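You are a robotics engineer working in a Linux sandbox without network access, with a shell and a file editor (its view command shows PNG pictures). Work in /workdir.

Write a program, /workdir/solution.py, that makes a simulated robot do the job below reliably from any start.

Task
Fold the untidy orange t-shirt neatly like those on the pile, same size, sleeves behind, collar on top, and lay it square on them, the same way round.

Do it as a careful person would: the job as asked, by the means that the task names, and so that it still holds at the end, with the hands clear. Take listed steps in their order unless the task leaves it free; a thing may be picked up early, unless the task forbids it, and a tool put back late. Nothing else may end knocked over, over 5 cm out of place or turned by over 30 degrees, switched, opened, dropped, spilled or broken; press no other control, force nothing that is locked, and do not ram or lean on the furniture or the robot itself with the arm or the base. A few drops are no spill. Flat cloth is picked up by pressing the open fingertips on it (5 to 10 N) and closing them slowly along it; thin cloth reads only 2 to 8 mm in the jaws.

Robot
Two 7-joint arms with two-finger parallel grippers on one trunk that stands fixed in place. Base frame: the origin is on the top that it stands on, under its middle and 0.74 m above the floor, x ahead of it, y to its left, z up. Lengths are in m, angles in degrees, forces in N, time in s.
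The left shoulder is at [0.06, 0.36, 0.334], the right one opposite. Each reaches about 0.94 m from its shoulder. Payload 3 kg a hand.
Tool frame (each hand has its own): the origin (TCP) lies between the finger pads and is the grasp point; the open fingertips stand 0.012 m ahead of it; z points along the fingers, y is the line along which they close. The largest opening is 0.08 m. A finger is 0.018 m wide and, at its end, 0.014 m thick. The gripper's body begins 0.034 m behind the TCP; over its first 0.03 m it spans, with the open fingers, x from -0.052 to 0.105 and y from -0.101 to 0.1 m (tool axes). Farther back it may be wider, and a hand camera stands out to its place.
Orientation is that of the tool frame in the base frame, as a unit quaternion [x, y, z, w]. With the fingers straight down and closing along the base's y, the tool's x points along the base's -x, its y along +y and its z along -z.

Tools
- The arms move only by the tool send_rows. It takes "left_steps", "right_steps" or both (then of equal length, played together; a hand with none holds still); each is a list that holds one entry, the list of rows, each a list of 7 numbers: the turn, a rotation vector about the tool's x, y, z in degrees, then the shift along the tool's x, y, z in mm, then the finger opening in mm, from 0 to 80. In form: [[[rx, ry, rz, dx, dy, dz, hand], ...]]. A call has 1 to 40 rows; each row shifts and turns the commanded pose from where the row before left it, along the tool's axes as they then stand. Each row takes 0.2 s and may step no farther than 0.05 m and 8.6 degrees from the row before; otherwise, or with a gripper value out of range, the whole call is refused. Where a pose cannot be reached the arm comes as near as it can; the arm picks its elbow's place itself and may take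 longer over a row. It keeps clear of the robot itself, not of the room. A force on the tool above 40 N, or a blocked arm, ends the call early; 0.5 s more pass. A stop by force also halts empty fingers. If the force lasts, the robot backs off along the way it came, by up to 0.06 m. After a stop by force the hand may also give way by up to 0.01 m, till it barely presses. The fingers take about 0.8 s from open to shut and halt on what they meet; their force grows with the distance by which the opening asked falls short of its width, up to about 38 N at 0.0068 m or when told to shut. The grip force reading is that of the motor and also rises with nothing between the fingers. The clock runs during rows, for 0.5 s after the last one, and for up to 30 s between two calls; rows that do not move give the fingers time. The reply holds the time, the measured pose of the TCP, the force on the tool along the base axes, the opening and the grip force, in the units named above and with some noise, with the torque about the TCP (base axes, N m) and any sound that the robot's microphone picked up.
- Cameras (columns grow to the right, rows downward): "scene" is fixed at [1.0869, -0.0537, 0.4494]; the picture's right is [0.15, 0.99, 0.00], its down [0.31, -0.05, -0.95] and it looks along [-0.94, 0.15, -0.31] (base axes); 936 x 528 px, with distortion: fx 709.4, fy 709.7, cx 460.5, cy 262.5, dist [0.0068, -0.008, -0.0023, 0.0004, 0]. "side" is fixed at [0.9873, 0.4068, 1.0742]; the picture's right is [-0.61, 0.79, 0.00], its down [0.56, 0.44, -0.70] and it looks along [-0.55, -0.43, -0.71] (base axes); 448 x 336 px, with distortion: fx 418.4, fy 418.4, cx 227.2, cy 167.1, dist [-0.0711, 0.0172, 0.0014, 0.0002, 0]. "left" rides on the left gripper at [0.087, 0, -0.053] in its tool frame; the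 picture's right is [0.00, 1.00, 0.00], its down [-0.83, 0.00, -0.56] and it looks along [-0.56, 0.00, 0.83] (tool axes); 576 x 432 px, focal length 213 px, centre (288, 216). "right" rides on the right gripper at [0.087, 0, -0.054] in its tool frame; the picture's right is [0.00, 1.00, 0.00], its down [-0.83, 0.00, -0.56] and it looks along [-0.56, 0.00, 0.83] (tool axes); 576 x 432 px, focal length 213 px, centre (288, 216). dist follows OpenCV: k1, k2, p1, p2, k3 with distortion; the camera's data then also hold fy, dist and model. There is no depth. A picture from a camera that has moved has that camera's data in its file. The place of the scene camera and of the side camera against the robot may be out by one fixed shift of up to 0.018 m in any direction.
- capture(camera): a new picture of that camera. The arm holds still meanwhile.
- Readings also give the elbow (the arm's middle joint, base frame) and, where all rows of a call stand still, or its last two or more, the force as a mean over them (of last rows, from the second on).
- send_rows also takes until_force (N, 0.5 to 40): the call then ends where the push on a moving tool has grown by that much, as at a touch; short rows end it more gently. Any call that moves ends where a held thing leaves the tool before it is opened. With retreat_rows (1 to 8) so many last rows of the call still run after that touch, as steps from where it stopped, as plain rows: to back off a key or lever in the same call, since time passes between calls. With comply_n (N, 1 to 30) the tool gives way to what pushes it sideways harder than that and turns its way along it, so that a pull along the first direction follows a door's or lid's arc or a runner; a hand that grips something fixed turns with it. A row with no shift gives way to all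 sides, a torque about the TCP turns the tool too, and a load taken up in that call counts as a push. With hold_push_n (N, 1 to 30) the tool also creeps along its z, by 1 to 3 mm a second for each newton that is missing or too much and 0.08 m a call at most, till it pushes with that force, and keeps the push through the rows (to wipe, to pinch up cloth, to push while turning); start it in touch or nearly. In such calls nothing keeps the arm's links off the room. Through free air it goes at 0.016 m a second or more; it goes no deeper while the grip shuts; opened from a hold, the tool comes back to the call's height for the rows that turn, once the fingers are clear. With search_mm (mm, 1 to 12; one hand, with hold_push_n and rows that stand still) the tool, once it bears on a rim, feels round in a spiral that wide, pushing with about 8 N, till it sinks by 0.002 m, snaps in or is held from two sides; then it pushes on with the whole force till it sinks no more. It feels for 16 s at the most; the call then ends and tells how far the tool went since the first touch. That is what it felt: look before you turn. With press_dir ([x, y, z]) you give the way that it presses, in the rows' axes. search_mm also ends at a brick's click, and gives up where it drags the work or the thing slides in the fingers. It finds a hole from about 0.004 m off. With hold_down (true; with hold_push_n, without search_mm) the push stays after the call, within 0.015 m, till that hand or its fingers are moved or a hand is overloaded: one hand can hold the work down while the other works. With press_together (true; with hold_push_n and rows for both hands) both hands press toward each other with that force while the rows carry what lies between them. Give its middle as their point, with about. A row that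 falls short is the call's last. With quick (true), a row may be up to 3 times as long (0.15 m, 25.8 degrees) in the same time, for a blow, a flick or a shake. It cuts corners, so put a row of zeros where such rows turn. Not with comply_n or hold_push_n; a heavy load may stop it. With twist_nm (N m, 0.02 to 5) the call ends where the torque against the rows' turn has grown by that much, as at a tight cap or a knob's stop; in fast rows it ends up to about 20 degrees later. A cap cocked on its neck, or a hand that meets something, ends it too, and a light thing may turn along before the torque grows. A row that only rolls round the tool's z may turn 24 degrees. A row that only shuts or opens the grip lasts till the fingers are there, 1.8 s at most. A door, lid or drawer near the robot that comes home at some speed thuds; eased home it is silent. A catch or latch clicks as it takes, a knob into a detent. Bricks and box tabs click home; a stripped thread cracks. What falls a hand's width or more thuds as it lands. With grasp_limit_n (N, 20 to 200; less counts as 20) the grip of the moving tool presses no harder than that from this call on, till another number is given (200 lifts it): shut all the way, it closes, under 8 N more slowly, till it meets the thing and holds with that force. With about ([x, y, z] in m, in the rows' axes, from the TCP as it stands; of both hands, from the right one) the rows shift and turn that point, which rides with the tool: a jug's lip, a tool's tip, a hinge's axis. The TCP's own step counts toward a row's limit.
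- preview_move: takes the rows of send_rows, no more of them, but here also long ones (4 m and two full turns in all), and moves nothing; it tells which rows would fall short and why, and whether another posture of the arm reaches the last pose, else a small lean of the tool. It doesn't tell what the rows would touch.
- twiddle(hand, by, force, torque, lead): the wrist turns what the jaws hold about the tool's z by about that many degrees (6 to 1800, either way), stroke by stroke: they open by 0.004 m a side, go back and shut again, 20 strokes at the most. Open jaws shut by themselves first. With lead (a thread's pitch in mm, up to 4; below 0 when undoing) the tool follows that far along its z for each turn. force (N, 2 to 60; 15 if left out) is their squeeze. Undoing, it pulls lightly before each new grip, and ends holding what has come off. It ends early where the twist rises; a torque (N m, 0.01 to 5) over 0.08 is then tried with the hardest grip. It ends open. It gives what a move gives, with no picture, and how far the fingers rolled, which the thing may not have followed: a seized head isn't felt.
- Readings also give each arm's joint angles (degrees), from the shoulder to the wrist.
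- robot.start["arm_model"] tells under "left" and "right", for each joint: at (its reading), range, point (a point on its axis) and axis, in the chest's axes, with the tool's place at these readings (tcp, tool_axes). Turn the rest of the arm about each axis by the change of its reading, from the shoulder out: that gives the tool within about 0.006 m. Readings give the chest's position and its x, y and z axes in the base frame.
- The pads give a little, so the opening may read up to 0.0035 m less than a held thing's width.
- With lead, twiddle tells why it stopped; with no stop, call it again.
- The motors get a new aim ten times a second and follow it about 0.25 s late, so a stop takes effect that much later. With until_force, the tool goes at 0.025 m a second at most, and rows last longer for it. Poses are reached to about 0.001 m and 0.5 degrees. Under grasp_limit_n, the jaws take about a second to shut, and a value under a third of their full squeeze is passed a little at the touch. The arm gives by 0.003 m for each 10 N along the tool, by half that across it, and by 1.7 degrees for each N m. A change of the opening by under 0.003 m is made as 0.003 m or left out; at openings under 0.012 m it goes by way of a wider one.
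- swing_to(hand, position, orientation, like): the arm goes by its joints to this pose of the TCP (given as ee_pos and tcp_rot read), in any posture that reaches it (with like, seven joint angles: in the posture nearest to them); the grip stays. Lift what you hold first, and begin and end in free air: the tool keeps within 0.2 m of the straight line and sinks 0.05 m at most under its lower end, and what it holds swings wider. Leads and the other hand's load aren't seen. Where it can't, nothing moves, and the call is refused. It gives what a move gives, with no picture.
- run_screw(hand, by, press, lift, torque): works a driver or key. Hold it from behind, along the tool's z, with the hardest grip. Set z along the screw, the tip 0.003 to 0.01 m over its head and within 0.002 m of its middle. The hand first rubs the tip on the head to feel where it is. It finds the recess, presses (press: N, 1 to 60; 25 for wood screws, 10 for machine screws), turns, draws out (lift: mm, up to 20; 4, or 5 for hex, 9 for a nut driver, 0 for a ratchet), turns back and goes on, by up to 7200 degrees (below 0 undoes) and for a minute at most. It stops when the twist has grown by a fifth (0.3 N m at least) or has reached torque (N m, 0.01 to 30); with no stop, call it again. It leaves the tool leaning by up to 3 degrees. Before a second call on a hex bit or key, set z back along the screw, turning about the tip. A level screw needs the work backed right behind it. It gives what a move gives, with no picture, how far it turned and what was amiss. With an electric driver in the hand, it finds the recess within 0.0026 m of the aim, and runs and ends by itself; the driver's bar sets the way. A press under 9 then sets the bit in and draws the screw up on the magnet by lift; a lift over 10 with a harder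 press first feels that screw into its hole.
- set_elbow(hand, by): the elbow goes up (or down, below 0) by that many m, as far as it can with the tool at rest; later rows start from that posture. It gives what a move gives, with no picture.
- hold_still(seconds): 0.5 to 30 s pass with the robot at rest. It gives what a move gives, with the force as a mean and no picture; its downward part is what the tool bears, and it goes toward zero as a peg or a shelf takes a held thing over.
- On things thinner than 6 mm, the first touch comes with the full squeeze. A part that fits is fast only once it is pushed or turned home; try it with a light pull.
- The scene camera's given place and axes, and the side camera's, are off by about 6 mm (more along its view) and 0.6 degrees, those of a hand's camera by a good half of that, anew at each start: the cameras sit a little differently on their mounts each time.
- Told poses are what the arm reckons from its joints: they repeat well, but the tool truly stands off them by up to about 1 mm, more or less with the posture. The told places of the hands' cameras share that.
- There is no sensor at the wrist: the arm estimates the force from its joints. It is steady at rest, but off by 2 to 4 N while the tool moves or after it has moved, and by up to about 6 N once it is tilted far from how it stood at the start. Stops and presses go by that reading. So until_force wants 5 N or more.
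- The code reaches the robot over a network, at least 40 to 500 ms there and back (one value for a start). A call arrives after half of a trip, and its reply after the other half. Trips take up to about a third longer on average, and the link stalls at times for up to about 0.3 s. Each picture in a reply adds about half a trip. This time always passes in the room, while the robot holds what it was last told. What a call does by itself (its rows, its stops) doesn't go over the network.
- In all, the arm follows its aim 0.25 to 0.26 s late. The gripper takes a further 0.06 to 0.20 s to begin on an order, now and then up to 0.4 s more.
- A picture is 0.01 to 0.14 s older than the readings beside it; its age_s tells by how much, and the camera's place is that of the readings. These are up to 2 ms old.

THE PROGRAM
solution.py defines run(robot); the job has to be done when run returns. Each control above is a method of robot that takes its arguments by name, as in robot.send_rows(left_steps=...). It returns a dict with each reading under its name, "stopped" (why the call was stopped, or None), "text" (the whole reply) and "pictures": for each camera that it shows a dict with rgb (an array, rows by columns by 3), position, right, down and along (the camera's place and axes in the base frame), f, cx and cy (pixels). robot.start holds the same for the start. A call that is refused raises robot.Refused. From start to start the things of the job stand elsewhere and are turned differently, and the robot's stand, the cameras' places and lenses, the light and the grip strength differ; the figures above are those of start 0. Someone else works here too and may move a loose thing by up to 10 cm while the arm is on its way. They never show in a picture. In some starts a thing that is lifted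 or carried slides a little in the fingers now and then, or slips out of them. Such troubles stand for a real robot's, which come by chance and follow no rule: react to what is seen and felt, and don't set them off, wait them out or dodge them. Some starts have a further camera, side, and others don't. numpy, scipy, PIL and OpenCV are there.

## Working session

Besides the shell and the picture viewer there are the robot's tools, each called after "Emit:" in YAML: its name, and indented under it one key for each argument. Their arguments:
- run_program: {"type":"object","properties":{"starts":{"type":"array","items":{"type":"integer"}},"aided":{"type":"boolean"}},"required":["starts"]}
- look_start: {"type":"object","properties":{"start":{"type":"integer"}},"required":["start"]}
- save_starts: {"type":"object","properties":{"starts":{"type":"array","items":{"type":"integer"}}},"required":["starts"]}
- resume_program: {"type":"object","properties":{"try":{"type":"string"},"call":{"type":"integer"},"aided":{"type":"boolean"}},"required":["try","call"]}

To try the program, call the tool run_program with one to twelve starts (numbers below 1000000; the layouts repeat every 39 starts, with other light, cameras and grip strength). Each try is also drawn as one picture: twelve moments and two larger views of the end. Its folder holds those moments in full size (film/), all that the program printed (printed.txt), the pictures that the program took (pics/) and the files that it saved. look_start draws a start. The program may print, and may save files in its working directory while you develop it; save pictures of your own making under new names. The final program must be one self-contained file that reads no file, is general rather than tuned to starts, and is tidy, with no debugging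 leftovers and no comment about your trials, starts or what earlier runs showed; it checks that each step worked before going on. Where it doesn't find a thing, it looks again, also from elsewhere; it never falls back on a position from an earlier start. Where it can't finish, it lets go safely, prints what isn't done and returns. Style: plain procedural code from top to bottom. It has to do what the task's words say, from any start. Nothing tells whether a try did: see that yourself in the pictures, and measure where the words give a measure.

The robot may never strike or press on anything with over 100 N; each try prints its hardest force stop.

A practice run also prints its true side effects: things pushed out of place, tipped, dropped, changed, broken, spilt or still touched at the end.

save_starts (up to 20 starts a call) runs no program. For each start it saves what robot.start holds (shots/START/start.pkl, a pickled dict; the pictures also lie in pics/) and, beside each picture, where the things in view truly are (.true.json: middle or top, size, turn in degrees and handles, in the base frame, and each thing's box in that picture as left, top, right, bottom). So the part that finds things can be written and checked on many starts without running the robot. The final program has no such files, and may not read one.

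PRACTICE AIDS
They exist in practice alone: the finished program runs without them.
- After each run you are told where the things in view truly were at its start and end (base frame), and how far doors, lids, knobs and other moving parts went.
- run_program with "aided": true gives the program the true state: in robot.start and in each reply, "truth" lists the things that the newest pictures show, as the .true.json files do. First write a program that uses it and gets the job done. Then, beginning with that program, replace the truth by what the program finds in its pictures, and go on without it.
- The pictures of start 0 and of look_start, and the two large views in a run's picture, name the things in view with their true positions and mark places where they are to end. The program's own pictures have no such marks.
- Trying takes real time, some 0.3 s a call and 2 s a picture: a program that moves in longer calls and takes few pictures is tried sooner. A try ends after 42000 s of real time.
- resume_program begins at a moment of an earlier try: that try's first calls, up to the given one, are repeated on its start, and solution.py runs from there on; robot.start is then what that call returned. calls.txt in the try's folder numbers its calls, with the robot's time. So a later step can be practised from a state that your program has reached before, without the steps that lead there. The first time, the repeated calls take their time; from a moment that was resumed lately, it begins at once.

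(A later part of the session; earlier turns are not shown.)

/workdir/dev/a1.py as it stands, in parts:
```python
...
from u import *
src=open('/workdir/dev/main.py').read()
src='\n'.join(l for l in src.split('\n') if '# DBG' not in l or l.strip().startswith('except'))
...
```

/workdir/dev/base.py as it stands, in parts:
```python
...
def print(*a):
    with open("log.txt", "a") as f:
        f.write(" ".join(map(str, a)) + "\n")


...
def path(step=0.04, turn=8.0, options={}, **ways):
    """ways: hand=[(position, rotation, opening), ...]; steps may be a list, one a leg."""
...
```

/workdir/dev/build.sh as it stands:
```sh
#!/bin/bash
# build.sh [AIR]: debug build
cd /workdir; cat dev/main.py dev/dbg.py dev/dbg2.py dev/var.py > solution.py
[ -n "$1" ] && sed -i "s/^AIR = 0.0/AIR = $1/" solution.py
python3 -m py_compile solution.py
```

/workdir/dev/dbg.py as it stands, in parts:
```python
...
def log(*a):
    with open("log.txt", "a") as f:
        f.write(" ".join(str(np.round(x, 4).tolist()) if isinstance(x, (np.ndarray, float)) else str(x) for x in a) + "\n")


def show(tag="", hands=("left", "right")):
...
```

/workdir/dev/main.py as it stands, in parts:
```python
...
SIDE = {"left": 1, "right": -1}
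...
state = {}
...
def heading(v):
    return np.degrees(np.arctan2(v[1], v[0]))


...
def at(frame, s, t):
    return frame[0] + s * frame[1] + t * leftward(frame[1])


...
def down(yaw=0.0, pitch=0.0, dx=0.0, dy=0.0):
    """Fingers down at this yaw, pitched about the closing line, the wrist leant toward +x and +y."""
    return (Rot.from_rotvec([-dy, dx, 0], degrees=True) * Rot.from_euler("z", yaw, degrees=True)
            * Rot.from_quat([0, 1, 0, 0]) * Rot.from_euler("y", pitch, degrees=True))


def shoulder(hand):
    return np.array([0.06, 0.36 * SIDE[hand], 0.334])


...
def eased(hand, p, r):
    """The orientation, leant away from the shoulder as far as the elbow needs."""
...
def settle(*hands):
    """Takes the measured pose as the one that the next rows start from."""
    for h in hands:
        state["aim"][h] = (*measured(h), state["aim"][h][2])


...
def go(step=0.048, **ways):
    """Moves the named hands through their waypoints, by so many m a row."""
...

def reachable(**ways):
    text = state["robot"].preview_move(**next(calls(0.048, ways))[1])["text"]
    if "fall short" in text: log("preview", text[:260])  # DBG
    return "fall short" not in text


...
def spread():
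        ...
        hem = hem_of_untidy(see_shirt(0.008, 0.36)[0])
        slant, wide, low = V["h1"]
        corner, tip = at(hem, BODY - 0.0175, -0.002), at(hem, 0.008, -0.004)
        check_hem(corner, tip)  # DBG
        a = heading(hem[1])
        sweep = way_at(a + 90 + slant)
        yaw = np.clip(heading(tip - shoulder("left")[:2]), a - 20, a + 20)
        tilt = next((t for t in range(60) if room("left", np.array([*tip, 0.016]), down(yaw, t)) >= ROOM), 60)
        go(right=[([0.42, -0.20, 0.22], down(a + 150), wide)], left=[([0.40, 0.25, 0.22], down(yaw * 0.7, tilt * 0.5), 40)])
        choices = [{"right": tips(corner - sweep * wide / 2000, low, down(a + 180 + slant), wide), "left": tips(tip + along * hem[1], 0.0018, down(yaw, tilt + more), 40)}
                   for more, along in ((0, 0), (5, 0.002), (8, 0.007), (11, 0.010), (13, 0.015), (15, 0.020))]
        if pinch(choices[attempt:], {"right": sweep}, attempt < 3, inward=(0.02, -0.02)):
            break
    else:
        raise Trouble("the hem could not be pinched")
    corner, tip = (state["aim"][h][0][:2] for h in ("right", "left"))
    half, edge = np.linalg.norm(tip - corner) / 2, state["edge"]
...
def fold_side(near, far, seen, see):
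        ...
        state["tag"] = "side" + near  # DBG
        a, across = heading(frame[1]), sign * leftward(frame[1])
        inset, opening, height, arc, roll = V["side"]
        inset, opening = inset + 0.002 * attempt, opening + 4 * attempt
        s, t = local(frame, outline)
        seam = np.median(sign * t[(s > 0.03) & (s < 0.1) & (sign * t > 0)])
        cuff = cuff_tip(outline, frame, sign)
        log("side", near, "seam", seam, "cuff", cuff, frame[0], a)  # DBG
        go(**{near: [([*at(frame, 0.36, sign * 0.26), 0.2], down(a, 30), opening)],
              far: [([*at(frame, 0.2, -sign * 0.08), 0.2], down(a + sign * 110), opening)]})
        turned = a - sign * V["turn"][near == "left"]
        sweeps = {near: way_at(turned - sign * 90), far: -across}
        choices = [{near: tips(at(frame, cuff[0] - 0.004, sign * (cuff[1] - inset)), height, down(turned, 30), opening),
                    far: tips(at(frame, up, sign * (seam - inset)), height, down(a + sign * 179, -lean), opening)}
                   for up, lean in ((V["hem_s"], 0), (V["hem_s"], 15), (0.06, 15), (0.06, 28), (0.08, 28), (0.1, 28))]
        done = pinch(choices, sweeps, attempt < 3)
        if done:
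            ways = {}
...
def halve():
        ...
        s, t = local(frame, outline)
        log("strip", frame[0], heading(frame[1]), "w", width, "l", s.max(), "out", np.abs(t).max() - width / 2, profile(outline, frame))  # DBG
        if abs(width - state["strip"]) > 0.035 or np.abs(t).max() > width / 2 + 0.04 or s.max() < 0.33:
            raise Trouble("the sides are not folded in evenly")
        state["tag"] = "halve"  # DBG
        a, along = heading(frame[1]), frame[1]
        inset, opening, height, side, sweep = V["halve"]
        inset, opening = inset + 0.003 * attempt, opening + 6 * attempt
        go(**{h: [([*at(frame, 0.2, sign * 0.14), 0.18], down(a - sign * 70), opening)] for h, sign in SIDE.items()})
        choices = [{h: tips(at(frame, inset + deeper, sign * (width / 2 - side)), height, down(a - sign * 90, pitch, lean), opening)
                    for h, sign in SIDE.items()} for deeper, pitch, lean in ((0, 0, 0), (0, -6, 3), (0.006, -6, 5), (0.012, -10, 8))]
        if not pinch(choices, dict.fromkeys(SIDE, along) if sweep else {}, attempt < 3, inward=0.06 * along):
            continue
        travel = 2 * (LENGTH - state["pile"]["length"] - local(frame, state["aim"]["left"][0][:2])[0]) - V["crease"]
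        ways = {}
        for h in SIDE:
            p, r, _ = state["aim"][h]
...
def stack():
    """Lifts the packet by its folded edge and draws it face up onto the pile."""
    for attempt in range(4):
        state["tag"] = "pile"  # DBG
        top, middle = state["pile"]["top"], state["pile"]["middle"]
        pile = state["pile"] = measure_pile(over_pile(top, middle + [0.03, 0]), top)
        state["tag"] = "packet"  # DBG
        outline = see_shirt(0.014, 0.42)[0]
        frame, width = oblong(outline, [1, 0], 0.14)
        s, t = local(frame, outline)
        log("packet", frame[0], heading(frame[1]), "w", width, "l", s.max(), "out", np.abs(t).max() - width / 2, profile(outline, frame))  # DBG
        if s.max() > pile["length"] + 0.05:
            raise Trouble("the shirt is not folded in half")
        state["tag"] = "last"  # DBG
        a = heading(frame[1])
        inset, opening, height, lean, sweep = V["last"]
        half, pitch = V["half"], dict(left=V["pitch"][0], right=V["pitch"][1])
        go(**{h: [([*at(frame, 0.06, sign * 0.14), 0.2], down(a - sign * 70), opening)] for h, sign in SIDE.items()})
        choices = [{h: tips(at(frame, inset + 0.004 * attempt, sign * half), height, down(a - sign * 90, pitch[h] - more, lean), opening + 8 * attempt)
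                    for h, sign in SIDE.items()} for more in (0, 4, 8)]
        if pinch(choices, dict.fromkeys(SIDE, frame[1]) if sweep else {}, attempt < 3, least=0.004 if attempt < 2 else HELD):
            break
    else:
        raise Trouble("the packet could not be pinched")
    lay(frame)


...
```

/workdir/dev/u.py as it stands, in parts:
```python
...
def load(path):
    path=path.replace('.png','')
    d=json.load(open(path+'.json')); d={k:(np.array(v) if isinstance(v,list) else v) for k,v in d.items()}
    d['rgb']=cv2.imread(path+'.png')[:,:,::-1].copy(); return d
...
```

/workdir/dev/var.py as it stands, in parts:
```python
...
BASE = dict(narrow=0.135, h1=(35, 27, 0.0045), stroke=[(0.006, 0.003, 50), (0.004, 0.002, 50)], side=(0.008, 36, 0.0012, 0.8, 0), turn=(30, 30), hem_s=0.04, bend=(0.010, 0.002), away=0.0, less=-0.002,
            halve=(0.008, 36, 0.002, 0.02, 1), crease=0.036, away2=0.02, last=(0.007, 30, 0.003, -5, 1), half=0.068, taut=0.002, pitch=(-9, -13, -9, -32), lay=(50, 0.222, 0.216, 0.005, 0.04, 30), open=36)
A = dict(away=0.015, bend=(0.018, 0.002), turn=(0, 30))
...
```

```bash
cd /workdir; python3 - <<'EOF'
import pickle,glob
f=sorted(glob.glob('/workdir/shots/*/start.pkl'))[0]
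d=pickle.load(open(f,'rb'))
for h in ('left','right'):
    m=d['arm_model'][h]
    print(h, m if not isinstance(m,dict) else {k:v for k,v in m.items()})
EOF
for k in 0 22; do grep -A2 '^# \(down\|hold\)' runs/013_start$k/log.txt | grep -o '^    [lr] \[[^]]*\]\|\[[-0-9, ]*\]$' | paste - - - - ; echo; done; for k in 16 18 9 30; do grep -A2 '^# \(down\|hold\|above\|end\)' runs/019_start$k/log.txt | grep -o '^    [lr] \[[^]]*\]\|\[[-0-9, ]*\]$' | paste - - - - ; echo; done
```

```text
left {'at': [4.73, -3.78, 2.51, 122.44, 0.14, 61.4, 7.2], 'range': [[-164.0, 164.0], [-99.0, 99.0], [-164.0, 164.0], [6.0, 174.0], [-164.0, 164.0], [-33.0, 179.0], [-209.0, 119.0]], 'point': [[0.06, 0.36, 0.0], [0.06, 0.36, 0.0], [0.0392, 0.3617, 0.3153], [0.1209, 0.3513, 0.3208], [0.4944, 0.3042, 0.209], [0.4944, 0.3042, 0.209], [0.5817, 0.2933, 0.1019]], 'axis': [[0.0, 0.0, -1.0], [0.0825, 0.9966, 0.0], [0.0658, -0.0054, -0.9978], [0.126, 0.992, 0.0029], [-0.8707, 0.1092, 0.4796], [0.1249, 0.9922, 0.0008], [0.0009, -0.0009, 1.0]], 'slides': [False, False, False, False, False, False, False], 'tcp': [0.5816, 0.2934, 0.0019], 'tool_axes': [[-1.0, -0.0005, 0.0009], [-0.0005, 1.0, 0.0009], [-0.0009, 0.0009, -1.0]]}
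right {'at': [9.78, -2.06, 6.02, 124.0, 0.32, 58.15, 15.77], 'range': [[-164.0, 164.0], [-99.0, 99.0], [-164.0, 164.0], [6.0, 174.0], [-164.0, 164.0], [-33.0, 179.0], [-209.0, 119.0]], 'point': [[0.06, -0.36, 0.0], [0.06, -0.36, 0.0], [0.0488, -0.3619, 0.3158], [0.1281, -0.3395, 0.3188], [0.4838, -0.2394, 0.1855], [0.4838, -0.2394, 0.1855], [0.5683, -0.2156, 0.0784]], 'axis': [[0.0, 0.0, 1.0], [-0.1699, 0.9855, 0.0], [-0.0354, -0.0061, 0.9994], [-0.2722, 0.9622, -0.0038], [0.817, 0.229, -0.5293], [-0.2694, 0.963, 0.001], [-0.0021, 0.0004, -1.0]], 'slides': [False, False, False, False, False, False, False], 'tcp': [0.5681, -0.2156, -0.0216], 'tool_axes': [[-1.0, 0.0025, 0.0021], [0.0025, 1.0, 0.0004], [-0.0021, 0.0004, -1.0]]}
    r [0.291, -0.0431, 0.0163]	[44, 21, 5, 154, -20, 5, -29]	    l [0.2511, 0.2471, 0.0165]	[14, 12, 13, 169, -42, 23, 8]
    l [0.44, 0.0811, 0.0147]	[19, 28, 13, 139, -25, 15, -34]	    r [0.4385, -0.1091, 0.0194]	[16, 27, 16, 138, -38, 27, -25]
    r [0.4472, -0.2469, 0.0172]	[10, 28, 4, 132, 6, 49, 8]	    l [0.1644, -0.1559, 0.0144]	[51, 35, 23, 128, -35, 23, -75]
    l [0.4445, 0.232, 0.0168]	[-5, 30, 19, 133, -1, 48, 18]	    r [0.1562, 0.1403, 0.0146]	[60, 32, 16, 132, -26, 19, -84]
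    l [0.1258, 0.0629, 0.0158]	[54, 19, 7, 160, -77, 3, 49]	    r [0.1328, -0.0766, 0.0157]	[76, 18, -15, 164, -65, -5, 34]
    l [0.3659, -0.0004, 0.0206]	[-1, 38, 43, 135, -74, 30, 18]		

    r [0.2735, -0.1164, 0.0161]	[48, 18, -5, 165, -21, -3, -49]	    l [0.1572, 0.1528, 0.0163]	[42, 12, 16, 171, -21, 16, 14]
    l [0.4345, 0.0801, 0.0153]	[27, 27, 7, 140, -16, 13, -40]	    r [0.4356, -0.1095, 0.018]	[8, 28, 23, 137, -45, 28, -21]
    l [0.4286, 0.1107, 0.0166]	[29, 25, 4, 140, -27, 22, -30]	    r [0.4392, -0.0787, 0.0149]	[14, 29, 18, 138, -32, 16, -32]
    r [0.4501, -0.244, 0.0172]	[-7, 30, 20, 132, -5, 49, 16]	    l [0.1614, -0.1597, 0.015]	[68, 33, 9, 128, -15, 20, -88]
    l [0.4202, 0.2491, 0.0195]	[20, 25, -5, 138, 13, 47, 6]	    r [0.1483, 0.142, 0.0146]	[50, 34, 25, 130, -39, 22, -75]
    l [0.1193, 0.0605, 0.0162]	[80, 17, -7, 168, -23, -5, 8]	    r [0.125, -0.0783, 0.0162]	[45, 20, 13, 160, -87, 4, 52]
    l [0.3538, -0.0019, 0.0202]	[29, 28, 15, 139, -54, 15, 7]		

    r [0.2134, 0.003, 0.0476]	[58, 15, 7, 155, -9, 10, -49]	    l [0.2365, 0.3034, 0.0464]	[-2, 7, 32, 170, -42, 44, -2]
    l [0.423, 0.08, 0.044]	[19, 22, 15, 143, -20, 17, -38]	    r [0.4169, -0.1097, 0.0495]	[30, 19, 5, 144, -24, 25, -34]
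    l [0.4166, 0.1102, 0.05]	[18, 20, 15, 143, -31, 27, -28]	    r [0.4218, -0.0806, 0.0442]	[39, 21, -1, 144, 1, 15, -53]
    r [0.4275, -0.2424, 0.0459]	[28, 22, -7, 137, -3, 51, -8]	    l [0.1427, -0.151, 0.0438]	[57, 29, 21, 131, -26, 24, -80]
    l [0.4279, 0.2423, 0.0464]	[6, 22, 13, 136, -13, 52, 0]	    r [0.1418, 0.1517, 0.0439]	[73, 27, 7, 132, -9, 21, -92]
    l [0.1101, 0.0716, 0.0434]	[54, 10, 12, 168, -52, 3, 28]	    r [0.1103, -0.0716, 0.0441]	[69, 8, 3, 171, -28, 1, 10]
    l [0.3245, 0.0679, 0.0485]	[36, 16, 9, 161, -2, -6, -43]	    r [0.3235, -0.068, 0.0487]	[36, 20, 23, 147, 100, -5, -134]
    l [0.1575, 0.5514, 0.3407]	[-19, -24, -14, 149, -29, 117, -113]	    r [0.159, 0.4115, 0.3409]	[53, 45, 27, 70, 53, 69, -25]
    l [0.3524, 0.5523, 0.1248]	[-15, 6, -16, 144, -6, 60, -114]	    r [0.3529, 0.4123, 0.1245]	[56, 62, 14, 62, 39, 47, -46]

    r [0.2961, -0.1706, 0.0457]	[36, 8, 0, 171, -7, 1, -102]	    l [0.1953, 0.115, 0.0444]	[41, 7, 14, 172, -18, 6, 12]
    l [0.4429, 0.0083, 0.0432]	[29, 28, 12, 132, -14, 22, -52]	    r [0.3919, -0.1753, 0.0492]	[17, 14, 11, 153, -27, 22, -23]
    l [0.4461, 0.0393, 0.0494]	[34, 25, 6, 132, -24, 30, -42]	    r [0.405, -0.1476, 0.0434]	[28, 16, 3, 153, -4, 10, -42]
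    r [0.3711, -0.3063, 0.0465]	[11, 14, -4, 151, 16, 44, 6]	    l [0.1155, -0.1484, 0.0432]	[68, 27, 13, 133, -16, 21, -98]
    l [0.4873, 0.1637, 0.0461]	[29, 31, -1, 120, -9, 59, -10]	    r [0.1885, 0.145, 0.0429]	[63, 28, 11, 131, -14, 22, -79]
    l [0.1446, 0.0734, 0.0471]	[64, 9, 19, 167, 62, 5, -83]	    r [0.1093, -0.0642, 0.0467]	[52, 9, 32, 171, 29, -1, -21]
    l [0.345, 0.0199, 0.0491]	[34, 20, 13, 152, -4, 1, -54]	    r [0.3113, -0.1125, 0.0491]	[70, 16, -12, 151, 121, 4, -139]
    l [0.2082, 0.4027, 0.3384]	[0, -37, -11, 153, -5, 114, -92]	    r [0.2087, 0.2609, 0.3396]	[54, 16, 11, 105, 56, 69, -41]
    l [0.4022, 0.4034, 0.1227]	[5, 6, -14, 144, 7, 61, -102]	    r [0.4042, 0.2625, 0.1247]	[52, 42, 3, 94, 57, 49, -68]

    r [0.2452, -0.0843, 0.0468]	[51, 10, 3, 166, -8, 4, -90]	    l [0.1154, 0.1874, 0.0471]	[34, 4, 36, 172, -5, 36, 4]
    l [0.4317, 0.0793, 0.0445]	[26, 22, 8, 142, -12, 16, -44]	    r [0.427, -0.1106, 0.0497]	[27, 20, 7, 142, -25, 26, -33]
    l [0.4274, 0.1105, 0.0479]	[27, 20, 7, 142, -25, 26, -34]	    r [0.4326, -0.0798, 0.0435]	[35, 22, 2, 142, -2, 16, -51]
    r [0.4378, -0.2418, 0.0457]	[21, 23, -6, 135, 12, 52, 5]	    l [0.1522, -0.1517, 0.0434]	[66, 28, 12, 132, -15, 22, -88]
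    l [0.4381, 0.2416, 0.0454]	[18, 23, 1, 135, -7, 52, -5]	    r [0.152, 0.1511, 0.0426]	[68, 27, 10, 132, -12, 22, -91]
    l [0.1238, 0.0698, 0.0441]	[61, 9, 6, 170, -37, 2, 14]	    r [0.1247, -0.0687, 0.0437]	[65, 9, 3, 170, -35, 1, 13]
    l [0.3378, 0.0676, 0.0498]	[34, 16, 12, 159, 6, -5, -51]	    r [0.3378, -0.0683, 0.049]	[20, 22, 36, 152, 72, -9, -110]
    l [0.2058, 0.5011, 0.341]	[-6, -33, -20, 148, -18, 113, -103]	    r [0.21, 0.3601, 0.3429]	[52, 33, 20, 82, 46, 67, -30]
    l [0.3945, 0.5027, 0.1268]	[1, 9, -23, 141, 1, 62, -110]	    r [0.3975, 0.3613, 0.1278]	[50, 56, 14, 71, 42, 48, -52]

    r [0.307, -0.028, 0.0471]	[45, 17, 6, 152, -9, 12, -88]	    l [0.2703, 0.2747, 0.0462]	[8, 4, 15, 171, -31, 28, -8]
    l [0.4317, 0.0799, 0.0433]	[25, 22, 9, 142, -13, 16, -43]	    r [0.4273, -0.1107, 0.0489]	[26, 20, 7, 142, -25, 26, -34]
    l [0.427, 0.1111, 0.0495]	[26, 20, 8, 142, -25, 26, -33]	    r [0.4326, -0.0805, 0.0435]	[34, 22, 2, 142, -3, 16, -51]
    r [0.438, -0.2424, 0.0468]	[23, 23, -4, 135, -5, 52, -7]	    l [0.1523, -0.1515, 0.0437]	[65, 28, 13, 132, -17, 22, -87]
    l [0.4381, 0.2422, 0.0457]	[17, 23, 2, 135, -8, 52, -4]	    r [0.152, 0.1511, 0.0432]	[68, 27, 10, 132, -13, 21, -90]
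    l [0.1202, 0.0691, 0.0437]	[60, 9, 8, 170, -38, 2, 15]	    r [0.1202, -0.0694, 0.0435]	[63, 9, 6, 170, -35, 2, 14]
    l [0.3386, 0.068, 0.0509]	[58, 18, -18, 159, -31, -11, -18]	    r [0.3374, -0.0683, 0.0504]	[20, 21, 32, 159, 36, -17, -78]
    l [0.2056, 0.5012, 0.3395]	[-12, -32, -15, 149, -18, 112, -106]	    r [0.2068, 0.3604, 0.3389]	[45, 35, 31, 82, 40, 64, -28]
    l [0.3945, 0.5024, 0.1251]	[-6, 9, -16, 141, 0, 62, -110]	    r [0.3935, 0.362, 0.1242]	[43, 58, 24, 72, 31, 45, -48]
```

```bash
cd /workdir; python3 - <<'EOF'
p='/workdir/dev/main.py'
s=open(p).read()
def rep(a,b,n=1):
    global s
    assert s.count(a)>=1,a
    s=s.replace(a,b) if n==0 else s.replace(a,b,n)
rep('''def reachable(**ways):''','''def ready(**poses):
    """Swings the hands, one after the other, to these poses in free air, with the forearms turned outward."""
    for h, (p, r, opening) in poses.items():
        r = eased(h, np.array(p), r)
        swing = -SIDE[h] * heading(p - shoulder(h))
        roll = (SIDE[h] * (heading(r.apply([0, 1, 0])) - 90) + 270) % 360 - 270
        try:
            state["reply"] = state["robot"].swing_to(hand=h, position=[*map(float, p)], orientation=r.as_quat().tolist(),
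                                                     like=[float(swing), 15, 0, 150, -20, 25, float(swing + 20 + roll)])
            settle(h)
            show("ready", [h])  # DBG
        except state["robot"].Refused as refusal:
            print("Going there by rows:", refusal)
            go(**{h: [(p, r, opening)]})


def reachable(**ways):''')
rep('''        go(right=[([0.42, -0.20, 0.22], down(a + 150), wide)], left=[([0.40, 0.25, 0.22], down(yaw * 0.7, tilt * 0.5), 40)])''',
'''        ready(left=([0.40, 0.25, 0.22], down(yaw * 0.7, tilt * 0.5), 40), right=([0.42, -0.20, 0.22], down(a + 180), wide))''')
rep('''        go(**{near: [([*at(frame, 0.36, sign * 0.26), 0.2], down(a, 30), opening)],
              far: [([*at(frame, 0.2, -sign * 0.08), 0.2], down(a + sign * 110), opening)]})''','''        go(**{near: [([*at(frame, 0.36, sign * 0.26), 0.2], down(a, 30), opening)],
              far: [([*at(frame, 0.2, -sign * 0.08), 0.2], down(a + sign * 110), opening)]})''')
rep('''        go(**{h: [([*at(frame, 0.2, sign * 0.14), 0.18], down(a - sign * 70), opening)] for h, sign in SIDE.items()})''',
'''        ready(**{h: ([*at(frame, 0.2, sign * 0.14), 0.18], down(a - sign * 90), opening) for h, sign in SIDE.items()})''')
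rep('''        go(**{h: [([*at(frame, 0.06, sign * 0.14), 0.2], down(a - sign * 70), opening)] for h, sign in SIDE.items()})''',
'''        ready(**{h: ([*at(frame, 0.02, sign * 0.11), 0.16], down(a - sign * 90, pitch[h], lean), opening) for h, sign in SIDE.items()})''')
open(p,'w').write(s)
EOF
sed -i 's/pitch=(-9, -13, -9, -32)/pitch=(-8, -10, -8, -32)/' dev/var.py; dev/build.sh 0.03; cat > dev/j.sh <<'EOF'
#!/bin/bash
# j.sh RUN: joint angles at each stage
for d in $(ls -d /workdir/runs/$1_* | sort -t t -k3 -n); do echo "${d##*_} $(cat $d/printed.txt | tr '\n' ' ' | cut -c1-300)"; python3 - $d "$2" <<'PY'
import sys,re
L=open(sys.argv[1]+'/log.txt').read().split('\n'); out=[]
for i,l in enumerate(L):
    m=re.match(r'# (\w+) t=',l)
    if m and re.match(sys.argv[2] or 'down|above|STOP',m.group(1)):
        out.append(m.group(1)+' '+' '.join(x[4]+x[x.rindex('['):].replace(' ','') for x in L[i+1:i+3] if re.match('    [lr] ',x)))
    if 'leant' in l or 'text:' in l: out.append(l[:200])
print('   '+'\n   '.join(out))
PY
done
EOF
chmod +x dev/j.sh
```

```text
(no output)
```

Emit:
run_program:
  starts: [16,21,18,3,33,10]
  aided: true

```text
start 16: the program ran to its end; ended at 184 s after 100 calls; force stops 0; side effects: none; picture: runs/020_start16/film.png
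truly, at the start (base frame, m): orange t-shirt middle [0.239, 0.05, 0.006], its own corners (two of the hem, then the upper outer ends) [[0.203, -0.001, 0.013], [0.232, 0.32, 0.013], [0.214, 0.036, 0.017], [0.315, 0.017, 0.021]], the middle of its top edge [0.144, -0.111, 0.002], 60% lying open; folded orange t-shirt middle [0.273, 0.482, 0.052], turned 90.0 degrees; folded orange t-shirt middle [0.26, 0.483, 0.031], turned 91.0 degrees; folded orange t-shirt middle [0.269, 0.48, 0.01], turned 89.0 degrees
truly, at the end (base frame, m): orange t-shirt middle [0.239, 0.05, 0.006], its own corners (two of the hem, then the upper outer ends) [[0.203, -0.001, 0.013], [0.232, 0.32, 0.013], [0.214, 0.036, 0.017], [0.315, 0.017, 0.021]], the middle of its top edge [0.144, -0.111, 0.002], 60% lying open; folded orange t-shirt middle [0.273, 0.482, 0.052], turned 90.0 degrees; folded orange t-shirt middle [0.26, 0.483, 0.031], turned 91.0 degrees; folded orange t-shirt middle [0.269, 0.48, 0.01], turned 89.0 degrees
Pinching again: stopped in row 3 (left hand): the arm was blocked (arm near the other arm); the commanded pose is now the measured one
The shirt lies folded on the pile.

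start 21: the program ran to its end; ended at 181 s after 89 calls; force stops 0; side effects: none; picture: runs/020_start21/film.png
truly, at the start (base frame, m): orange t-shirt middle [0.225, 0.024, 0.006], its own corners (two of the hem, then the upper outer ends) [[0.222, -0.038, 0.013], [0.073, 0.247, 0.013], [0.211, -0.001, 0.017], [0.306, 0.037, 0.021]], the middle of its top edge [0.231, -0.163, 0.002], 60% lying open; folded orange t-shirt middle [0.273, 0.482, 0.052], turned 90.0 degrees; folded orange t-shirt middle [0.26, 0.483, 0.031], turned 91.0 degrees; folded orange t-shirt middle [0.269, 0.48, 0.01], turned 89.0 degrees
truly, at the end (base frame, m): orange t-shirt middle [0.225, 0.024, 0.006], its own corners (two of the hem, then the upper outer ends) [[0.222, -0.038, 0.013], [0.073, 0.247, 0.013], [0.211, -0.001, 0.017], [0.306, 0.037, 0.021]], the middle of its top edge [0.231, -0.163, 0.002], 60% lying open; folded orange t-shirt middle [0.273, 0.482, 0.052], turned 90.0 degrees; folded orange t-shirt middle [0.26, 0.483, 0.031], turned 91.0 degrees; folded orange t-shirt middle [0.269, 0.48, 0.01], turned 89.0 degrees
The shirt lies folded on the pile.

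start 18: the program ran to its end; ended at 166 s after 90 calls; force stops 0; side effects: none; picture: runs/020_start18/film.png
truly, at the start (base frame, m): orange t-shirt middle [0.305, -0.117, 0.006], its own corners (two of the hem, then the upper outer ends) [[0.292, -0.178, 0.013], [0.187, 0.126, 0.013], [0.287, -0.14, 0.017], [0.387, -0.117, 0.021]], the middle of its top edge [0.283, -0.303, 0.002], 60% lying open; folded orange t-shirt middle [0.323, 0.332, 0.052], turned 90.0 degrees; folded orange t-shirt middle [0.31, 0.333, 0.031], turned 91.0 degrees
truly, at the end (base frame, m): orange t-shirt middle [0.305, -0.117, 0.006], its own corners (two of the hem, then the upper outer ends) [[0.292, -0.178, 0.013], [0.187, 0.126, 0.013], [0.287, -0.14, 0.017], [0.387, -0.117, 0.021]], the middle of its top edge [0.283, -0.303, 0.002], 60% lying open; folded orange t-shirt middle [0.323, 0.332, 0.052], turned 90.0 degrees; folded orange t-shirt middle [0.31, 0.333, 0.031], turned 91.0 degrees; folded orange t-shirt middle [0.319, 0.33, 0.01], turned 89.0 degrees
The shirt lies folded on the pile.

start 3: the program ran to its end; ended at 171 s after 88 calls; force stops 0; side effects: none; picture: runs/020_start3/film.png
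truly, at the start (base frame, m): orange t-shirt middle [0.251, -0.003, 0.006], its own corners (two of the hem, then the upper outer ends) [[0.229, -0.061, 0.013], [0.176, 0.256, 0.013], [0.23, -0.023, 0.017], [0.333, -0.016, 0.021]], the middle of its top edge [0.199, -0.183, 0.002], 60% lying open; folded orange t-shirt middle [0.323, 0.432, 0.052], turned 90.0 degrees; folded orange t-shirt middle [0.31, 0.433, 0.031], turned 91.0 degrees; folded orange t-shirt middle [0.319, 0.43, 0.01], turned 89.0 degrees
truly, at the end (base frame, m): orange t-shirt middle [0.251, -0.003, 0.006], its own corners (two of the hem, then the upper outer ends) [[0.229, -0.061, 0.013], [0.176, 0.256, 0.013], [0.23, -0.023, 0.017], [0.333, -0.016, 0.021]], the middle of its top edge [0.199, -0.183, 0.002], 60% lying open; folded orange t-shirt middle [0.323, 0.432, 0.052], turned 90.0 degrees; folded orange t-shirt middle [0.31, 0.433, 0.031], turned 91.0 degrees; folded orange t-shirt middle [0.319, 0.43, 0.01], turned 89.0 degrees
The shirt lies folded on the pile.

start 33: the program ran to its end; ended at 175 s after 88 calls; force stops 0; side effects: none; picture: runs/020_start33/film.png
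truly, at the start (base frame, m): orange t-shirt middle [0.307, 0.033, 0.006], its own corners (two of the hem, then the upper outer ends) [[0.281, -0.023, 0.013], [0.248, 0.297, 0.013], [0.285, 0.015, 0.017], [0.387, 0.015, 0.021]], the middle of its top edge [0.243, -0.143, 0.002], 60% lying open; folded orange t-shirt middle [0.323, 0.432, 0.052], turned 90.0 degrees; folded orange t-shirt middle [0.31, 0.433, 0.031], turned 91.0 degrees; folded orange t-shirt middle [0.319, 0.43, 0.01], turned 89.0 degrees
truly, at the end (base frame, m): orange t-shirt middle [0.307, 0.033, 0.006], its own corners (two of the hem, then the upper outer ends) [[0.281, -0.023, 0.013], [0.248, 0.297, 0.013], [0.285, 0.015, 0.017], [0.387, 0.015, 0.021]], the middle of its top edge [0.243, -0.143, 0.002], 60% lying open; folded orange t-shirt middle [0.323, 0.432, 0.052], turned 90.0 degrees; folded orange t-shirt middle [0.31, 0.433, 0.031], turned 91.0 degrees; folded orange t-shirt middle [0.319, 0.43, 0.01], turned 89.0 degrees
The shirt lies folded on the pile.

start 10: the program ran to its end; ended at 188 s after 88 calls; force stops 0; side effects: none; picture: runs/020_start10/film.png
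truly, at the start (base frame, m): orange t-shirt middle [0.331, -0.025, 0.006], its own corners (two of the hem, then the upper outer ends) [[0.305, -0.082, 0.013], [0.272, 0.238, 0.013], [0.309, -0.043, 0.017], [0.411, -0.043, 0.021]], the middle of its top edge [0.268, -0.201, 0.002], 60% lying open; folded orange t-shirt middle [0.323, 0.432, 0.052], turned 90.0 degrees; folded orange t-shirt middle [0.31, 0.433, 0.031], turned 91.0 degrees; folded orange t-shirt middle [0.319, 0.43, 0.01], turned 89.0 degrees
truly, at the end (base frame, m): orange t-shirt middle [0.331, -0.025, 0.006], its own corners (two of the hem, then the upper outer ends) [[0.305, -0.082, 0.013], [0.272, 0.238, 0.013], [0.309, -0.043, 0.017], [0.411, -0.043, 0.021]], the middle of its top edge [0.268, -0.201, 0.002], 60% lying open; folded orange t-shirt middle [0.323, 0.432, 0.052], turned 90.0 degrees; folded orange t-shirt middle [0.31, 0.433, 0.031], turned 91.0 degrees; folded orange t-shirt middle [0.319, 0.43, 0.01], turned 89.0 degrees
The shirt lies folded on the pile.
```

```bash
cd /workdir; dev/j.sh 020 'ready|down|above|STOP'
```

```text
start3 The shirt lies folded on the pile. 
   ready l[7,-15,14,150,-3,60,-20]
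   ready r[25,-16,-2,155,-1,42,-77]
   down r[48,12,8,163,-14,6,-66] l[15,4,30,172,-15,39,1]
   down r[15,23,0,135,10,52,7] l[61,28,16,132,-20,22,-86]
   down l[12,23,7,135,-10,52,-2] r[65,28,13,132,-17,22,-87]
   ready l[41,-21,0,167,0,34,-49]
   ready r[42,-21,0,167,0,34,-49]
   down l[69,9,2,171,-26,0,6] r[69,9,1,171,-29,1,9]
   ready l[45,-11,-4,165,7,17,-56]
   ready r[56,-12,-17,166,4,15,-55]
   down l[39,16,8,159,5,-4,-48] r[52,18,7,151,74,-1,-106]
   above l[-1,-33,-23,148,-20,114,-101] r[69,32,-3,80,59,74,-34]
start10 The shirt lies folded on the pile. 
   ready l[18,-20,1,157,-3,49,-23]
   ready r[26,-16,-2,155,-1,41,-72]
   down r[42,14,5,158,-8,8,-78] l[20,4,8,171,-27,17,-9]
   down r[22,23,-3,135,-6,52,-6] l[72,27,7,132,-9,22,-92]
   down l[26,23,-7,135,-4,52,-7] r[67,28,11,132,-13,22,-90]
   ready l[42,-21,-1,167,-1,34,-49]
   ready r[41,-21,0,167,0,34,-49]
   down l[66,10,6,169,-25,1,6] r[67,9,5,169,-25,2,7]
   ready l[52,-12,-16,167,-23,10,-32]
   ready r[56,-12,-21,168,-22,8,-34]
   down l[76,22,-38,155,-57,-14,8] r[70,20,-29,160,-34,-15,-14]
   above l[-5,-32,-20,148,-20,113,-104] r[34,40,47,83,28,60,-22]
start16 Pinching again: stopped in row 3 (left hand): the arm was blocked (arm near the other arm); the commanded pose is now the measured one The shirt lies folded on the pile. 
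   ready l[0,-15,22,150,-4,60,-28]
   ready r[26,-16,-2,155,-2,41,-62]
   down r[53,15,11,156,-15,10,-45] l[0,7,29,170,-41,44,-3]
   down r[20,22,-1,137,-6,51,-5] l[59,28,19,132,-24,23,-81]
   down l[8,23,11,136,-12,52,-1] r[67,27,12,132,-15,22,-88]
   ready l[43,-23,0,168,-1,34,-47]
   ready r[42,-23,0,168,0,34,-48]
   down l[72,8,0,171,-26,1,9] r[70,8,1,171,-29,1,11]
   ready l[45,-13,-4,167,6,17,-54]
   ready r[51,-13,-9,167,8,15,-57]
   STOP l[41,13,9,161,15,-3,-55] r[47,14,11,156,59,-2,-92]
       text: ['stopped in row 3 (left hand): the arm was blocked (arm near the other arm); the commanded pose is now the measured one']
   ready l[44,-12,-2,166,8,17,-55]
   ready r[57,-13,-16,167,3,15,-53]
   down l[38,16,10,160,7,-5,-50] r[52,17,7,152,73,-1,-105]
   above l[-4,-26,-29,148,-30,120,-107] r[66,42,6,70,66,76,-28]
start18 The shirt lies folded on the pile. 
   ready l[17,-22,1,160,-1,44,-24]
   ready r[24,-16,0,155,0,41,-87]
   down r[38,8,1,171,0,1,-107] l[40,6,16,172,-17,7,11]
   down r[16,15,-9,151,18,45,5] l[66,27,15,133,-19,22,-96]
   down l[26,31,1,120,-10,59,-9] r[69,27,6,132,-7,22,-84]
   ready l[45,-12,-2,158,0,34,-60]
   ready r[40,-30,0,172,0,43,-35]
   down l[69,8,14,166,64,6,-84] r[64,9,25,170,43,1,-31]
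   ready l[58,-3,-14,155,8,20,-67]
   ready r[35,-20,5,172,11,24,-47]
   down l[35,20,12,151,-11,2,-48] r[88,18,-27,154,107,6,-120]
   above l[-1,-37,-10,153,-5,114,-93] r[83,17,-21,104,63,75,-44]
start21 The shirt lies folded on the pile. 
   ready l[-6,-14,29,149,-6,62,-31]
   ready r[25,-16,-1,155,-1,42,-95]
   down r[50,13,9,160,-15,8,-80] l[19,17,51,169,-21,53,16]
   down r[15,21,0,139,10,50,7] l[55,29,23,131,-28,24,-77]
   down l[-1,22,20,138,-16,52,3] r[66,28,14,132,-17,22,-85]
   ready l[44,-24,0,170,0,35,-46]
   ready r[44,-24,-1,170,0,35,-46]
   down l[69,8,5,171,-27,2,11] r[68,8,6,171,-28,2,12]
   ready l[48,-14,-5,168,4,17,-52]
   ready r[52,-14,-9,169,6,15,-54]
   down l[40,16,9,161,10,-6,-51] r[44,18,17,152,76,-5,-107]
   above l[1,-28,-33,148,-31,122,-105] r[63,42,10,70,63,75,-28]
start33 The shirt lies folded on the pile. 
   ready l[20,-16,0,153,-6,56,-19]
   ready r[23,-16,1,155,1,41,-74]
   down r[44,17,9,152,-14,11,-67] l[19,4,7,171,-30,33,-8]
   down r[15,23,0,135,9,52,7] l[74,27,5,132,-7,21,-94]
   down l[30,23,-10,135,-2,52,-9] r[64,28,14,132,-17,22,-87]
   ready l[43,-21,-2,167,-1,34,-48]
   ready r[42,-21,0,167,0,34,-48]
   down l[66,9,4,171,-24,1,4] r[67,9,3,170,-28,1,7]
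   ready l[44,-11,-3,165,8,17,-56]
   ready r[57,-12,-18,166,4,15,-55]
   down l[39,16,9,159,7,-4,-51] r[49,18,9,152,70,-2,-103]
   above l[0,-33,-24,148,-20,113,-101] r[68,32,-2,81,58,73,-35]
```

```bash
cd /workdir; cat > dev/fk.py <<'EOF'
import pickle,glob,numpy as np
from scipy.spatial.transform import Rotation as R
d=pickle.load(open(sorted(glob.glob('/workdir/shots/*/start.pkl'))[0],'rb'))
def fk(h,q):
    m=d['arm_model'][h]; P=np.array(m['point']+[m['tcp']]); A=np.array(m['axis']); T=np.array(m['tool_axes'])
    for i in range(7):
        r=R.from_rotvec(np.radians(q[i]-m['at'][i])*A[i]/np.linalg.norm(A[i]))
        P[i+1:]=P[i]+r.apply(P[i+1:]-P[i]); A[i+1:]=r.apply(A[i+1:]) if i<6 else A[i+1:]; T=r.apply(T)
    return P+[0,0,0.334],A,T
if __name__=='__main__':
    np.set_printoptions(precision=3,suppress=True)
    for h,q in (('left',[39,16,8,159,5,-4,-48]),('right',[52,18,7,151,74,-1,-106]),('left',[41,13,9,161,15,-3,-55]),('right',[47,14,11,156,59,-2,-92]),('left',[76,22,-38,155,-57,-14,8]),('right',[70,20,-29,160,-34,-15,-14]),('right',[88,18,-27,154,107,6,-120]),('left',[69,9,2,171,-26,0,6]),('right',[69,9,1,171,-29,1,9])):
        P,A,T=fk(h,q); print(h,q,'elbow',P[3],'wrist',P[4],'j6axis',A[5],'j7',P[6],'tcp',P[7])
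EOF
python3 dev/fk.py
```

```text
left [39, 16, 8, 159, 5, -4, -48] elbow [0.181 0.247 0.615] wrist [0.251 0.152 0.241] j6axis [ 0.665  0.746 -0.046] j7 [0.326 0.08  0.149] tcp [0.334 0.066 0.05 ]
right [52, 18, 7, 151, 74, -1, -106] elbow [ 0.16  -0.216  0.609] wrist [ 0.229 -0.076  0.249] j6axis [0.261 0.945 0.196] j7 [ 0.323 -0.081  0.147] tcp [ 0.332 -0.063  0.049]
left [41, 13, 9, 161, 15, -3, -55] elbow [0.165 0.251 0.624] wrist [0.235 0.149 0.251] j6axis [ 0.57   0.819 -0.062] j7 [0.316 0.086 0.158] tcp [0.324 0.072 0.059]
right [47, 14, 11, 156, 59, -2, -92] elbow [ 0.154 -0.236  0.621] wrist [ 0.22  -0.101  0.258] j6axis [0.022 0.984 0.176] j7 [ 0.317 -0.085  0.161] tcp [ 0.327 -0.068  0.063]
left [76, 22, -38, 155, -57, -14, 8] elbow [0.152 0.199 0.603] wrist [0.308 0.18  0.242] j6axis [ 0.962 -0.149  0.23 ] j7 [0.314 0.078 0.149] tcp [0.335 0.063 0.052]
right [70, 20, -29, 160, -34, -15, -14] elbow [ 0.158 -0.208  0.606] wrist [ 0.273 -0.189  0.231] j6axis [-0.962  0.223 -0.16 ] j7 [ 0.31  -0.087  0.145] tcp [ 0.33  -0.071  0.048]
right [88, 18, -27, 154, 107, 6, -120] elbow [ 0.103 -0.194  0.612] wrist [ 0.217 -0.088  0.251] j6axis [0.676 0.708 0.203] j7 [ 0.295 -0.131  0.145] tcp [ 0.307 -0.115  0.047]
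left [69, 9, 2, 171, -26, 0, 6] elbow [0.104 0.237 0.633] wrist [0.129 0.158 0.249] j6axis [ 0.993 -0.122 -0.005] j7 [0.118 0.07  0.143] tcp [0.117 0.07  0.043]
right [69, 9, 1, 171, -29, 1, 9] elbow [ 0.106 -0.237  0.633] wrist [ 0.133 -0.159  0.249] j6axis [-0.988 -0.156  0.002] j7 [ 0.119 -0.074  0.141] tcp [ 0.119 -0.076  0.041]
```

```bash
cd /workdir; sed -i 's/like=\[float(swing), 15, 0, 150, -20, 25, float(swing + 20 + roll)\]/like=[float(swing + 30), -15, 30, 160, -40, 20, float(swing + 40 + roll)]/' dev/main.py; python3 - <<'EOF'
import sys; sys.path.insert(0,'/workdir/dev')
from fk import *
from scipy.optimize import least_squares
np.set_printoptions(precision=1,suppress=True)
# null-space family at a ready pose
for h,q0 in (('right',[56,-12,-17,166,4,15,-55]),('right',[52,18,7,151,74,-1,-106]),('right',[42,-21,0,167,0,34,-49])):
    P0,A0,T0=fk(h,q0); print(P0[7]*100)
    for sgn in (-1,1):
        q=np.array(q0,float)
        for j5 in np.arange(q0[4],q0[4]+sgn*130,sgn*10):
            def f(x):
                P,A,T=fk(h,x); return np.r_[(P[7]-P0[7])*100,(T-T0).ravel()*10,(x[4]-j5)*0.1]
            r=least_squares(f,q); q=r.x
            if r.cost>1e-3: break
            if (j5-q0[4])%20==0: print('  ',q,'elbow',100*fk(h,q)[0][3],'wrist',100*fk(h,q)[0][4])
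EOF
```

```text
[ 35.  -11.2  16.2]
   [ 56. -12. -17. 166.   4.  15. -55.] elbow [  8.6 -36.4  66. ] wrist [ 26.  -19.7  34.9]
   [ 76.1 -14.5 -42.1 165.6 -16.   15.6 -41.1] elbow [ 10.9 -39.3  65.5] wrist [ 27.4 -21.3  34.7]
   [ 91.5 -19.5 -61.9 164.1 -36.   18.8 -27.1] elbow [ 13.5 -42.7  64.5] wrist [ 29.2 -22.5  34.7]
   [102.8 -29.7 -76.3 161.6 -56.   26.9 -13.3] elbow [ 16.9 -47.9  61.8] wrist [ 31.2 -23.2  34.8]
   [109.7 -52.9 -84.5 159.  -76.   47.1  -1.9] elbow [ 22.1 -56.5  53.1] wrist [ 32.9 -23.5  34.9]
   [113.  -98.  -87.4 158.4 -96.   88.3   0.6] elbow [ 25.8 -61.6  29.4] wrist [ 33.3 -23.5  34.9]
   [ 113.6 -138.5  -89.9  160.5 -116.   124.3   -8.3] elbow [ 21.9 -51.9   9.7] wrist [ 31.9 -23.4  34.8]
   [ 56. -12. -17. 166.   4.  15. -55.] elbow [  8.6 -36.4  66. ] wrist [ 26.  -19.7  34.9]
   [ 28.7 -11.6  15.1 165.2  24.   16.5 -68.9] elbow [  6.2 -33.4  66. ] wrist [ 25.  -17.9  35.1]
   [ -1.7 -15.5  49.5 163.2  44.   21.2 -82.9] elbow [  2.9 -29.6  65.3] wrist [ 24.4 -15.8  35.4]
   [-22.7 -28.2  72.8 160.5  64.   32.8 -96.2] elbow [ -2.8 -23.8  62.4] wrist [ 24.4 -13.8  35.8]
   [ -33.   -59.7   82.9  158.4   84.    61.4 -105.1] elbow [-12.  -14.5  50.2] wrist [ 24.6 -12.5  36.1]
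   [ -37.6 -107.6   85.6  159.   104.   105.3 -102.5] elbow [-13.  -11.   24.4] wrist [ 24.5 -12.9  36. ]
   [ -38.9 -139.7   88.3  161.6  124.   132.7  -91.1] elbow [ -4.9 -16.6   9.5] wrist [ 24.3 -14.6  35.7]
[33.2 -6.3  4.9]
   [  52.   18.    7.  151.   74.   -1. -106.] elbow [ 16.  -21.6  60.9] wrist [22.9 -7.6 24.9]
   [ 36.1  18.2  20.4 154.7  54.   -5.4 -89.7] elbow [ 18.2 -23.5  61. ] wrist [ 22.6 -10.   24.4]
   [ 32.   17.8  21.  157.6  34.   -6.6 -73.1] elbow [ 18.8 -24.5  61.1] wrist [ 23.  -12.5  24. ]
   [ 31.4  17.3  17.2 159.3  14.   -7.  -57. ] elbow [ 19.2 -25.1  61.2] wrist [ 24.1 -14.7  23.7]
   [ 32.4  17.2  11.6 159.5  -6.   -7.1 -41.2] elbow [ 19.5 -25.5  61.2] wrist [ 25.7 -16.5  23.5]
   [ 33.1  17.5   6.4 158.4 -26.   -6.8 -25.2] elbow [ 20.  -25.8  61.1] wrist [ 27.8 -17.8  23.4]
   [ 31.7  18.2   3.9 156.  -46.   -6.   -8.8] elbow [ 20.8 -26.2  60.9] wrist [ 30.2 -18.6  23.5]
   [  52.   18.    7.  151.   74.   -1. -106.] elbow [ 16.  -21.6  60.9] wrist [22.9 -7.6 24.9]
   [ 117.    32.4  -55.2  149.3   94.    25.2 -112.8] elbow [  2.6 -14.3  57.6] wrist [23.2 -6.6 25.1]
   [145.8  88.4 -74.7 152.5 114.   78.2 -99.7] elbow [-15.7 -11.6  32.1] wrist [22.7 -8.5 24.7]
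   [159.  125.2 -68.8 156.  134.  108.1 -83. ] elbow [-13.8 -20.2  12.8] wrist [ 22.7 -11.   24.2]
   [175.9 145.3 -52.3 158.4 154.  121.2 -66.6] elbow [ -7.3 -28.5   4.5] wrist [ 23.4 -13.4  23.8]
   [204.1 155.7 -22.1 159.5 174.  125.9 -50.7] elbow [ -0.8 -35.6   1.4] wrist [ 24.7 -15.5  23.6]
   [243.8 156.2  19.9 159.3 194.  124.8 -34.8] elbow [  6.  -42.3   1.4] wrist [ 26.5 -17.1  23.4]
[ 30.9 -13.6  17.9]
   [ 42. -21.   0. 167.   0.  34. -49.] elbow [  3.3 -38.4  65.9] wrist [ 24.3 -19.5  38.6]
   [ 67.7 -23.5 -30.2 166.4 -20.   35.8 -35. ] elbow [  7.5 -43.2  65.2] wrist [ 26.  -20.9  38.6]
   [ 89.  -31.9 -55.1 164.6 -40.   42.4 -20.8] elbow [ 12.5 -48.8  62.7] wrist [ 27.9 -21.9  38.6]
   [104.3 -50.7 -71.9 162.  -60.   58.2  -7. ] elbow [ 19.2 -56.2  55.4] wrist [ 30.  -22.3  38.6]
   [115.  -89.  -79.7 159.4 -80.   92.7   3.7] elbow [ 26.7 -61.2  35.4] wrist [ 31.6 -22.4  38.6]
   [ 124.6 -136.1  -78.2  159.4 -100.   136.4    3.7] elbow [ 25.8 -50.5  11.8] wrist [ 31.6 -22.4  38.6]
   [ 135.3 -159.9  -71.7  162.  -120.   157.9   -7. ] elbow [ 20.9 -39.8   4.6] wrist [ 30.  -22.3  38.6]
   [ 42. -21.   0. 167.   0.  34. -49.] elbow [  3.3 -38.4  65.9] wrist [ 24.3 -19.5  38.6]
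   [ 16.3 -23.5  30.2 166.4  20.   35.8 -63. ] elbow [ -1.  -33.7  65.2] wrist [ 23.1 -17.7  38.6]
   [ -4.9 -31.9  55.1 164.6  40.   42.4 -77.1] elbow [ -6.1 -28.2  62.7] wrist [ 22.3 -15.7  38.6]
   [-20.2 -50.7  71.9 162.   60.   58.1 -91. ] elbow [-12.7 -20.7  55.4] wrist [ 22.1 -13.6  38.6]
   [ -30.9  -89.    79.7  159.5   80.    92.6 -101.7] elbow [-16.9 -12.8  35.4] wrist [ 22.2 -12.   38.6]
   [ -40.6 -136.    78.2  159.5  100.   136.4 -101.7] elbow [ -6.3 -14.8  11.8] wrist [ 22.2 -12.   38.6]
   [ -51.3 -159.9   71.8  162.   120.   157.9  -91. ] elbow [  3.8 -20.7   4.6] wrist [ 22.1 -13.6  38.6]
```

```bash
cd /workdir; sed -i 's/like=\[float(swing + 30), -15, 30, 160, -40, 20, float(swing + 40 + roll)\]/like=[float(swing + 45), -20, -55, 164, -30, 20, float(swing + 20 + roll)]/' dev/main.py; grep -n "like=" dev/main.py; dev/build.sh 0.03
```

```text
190:                                                     like=[float(swing + 45), -20, -55, 164, -30, 20, float(swing + 20 + roll)])
```

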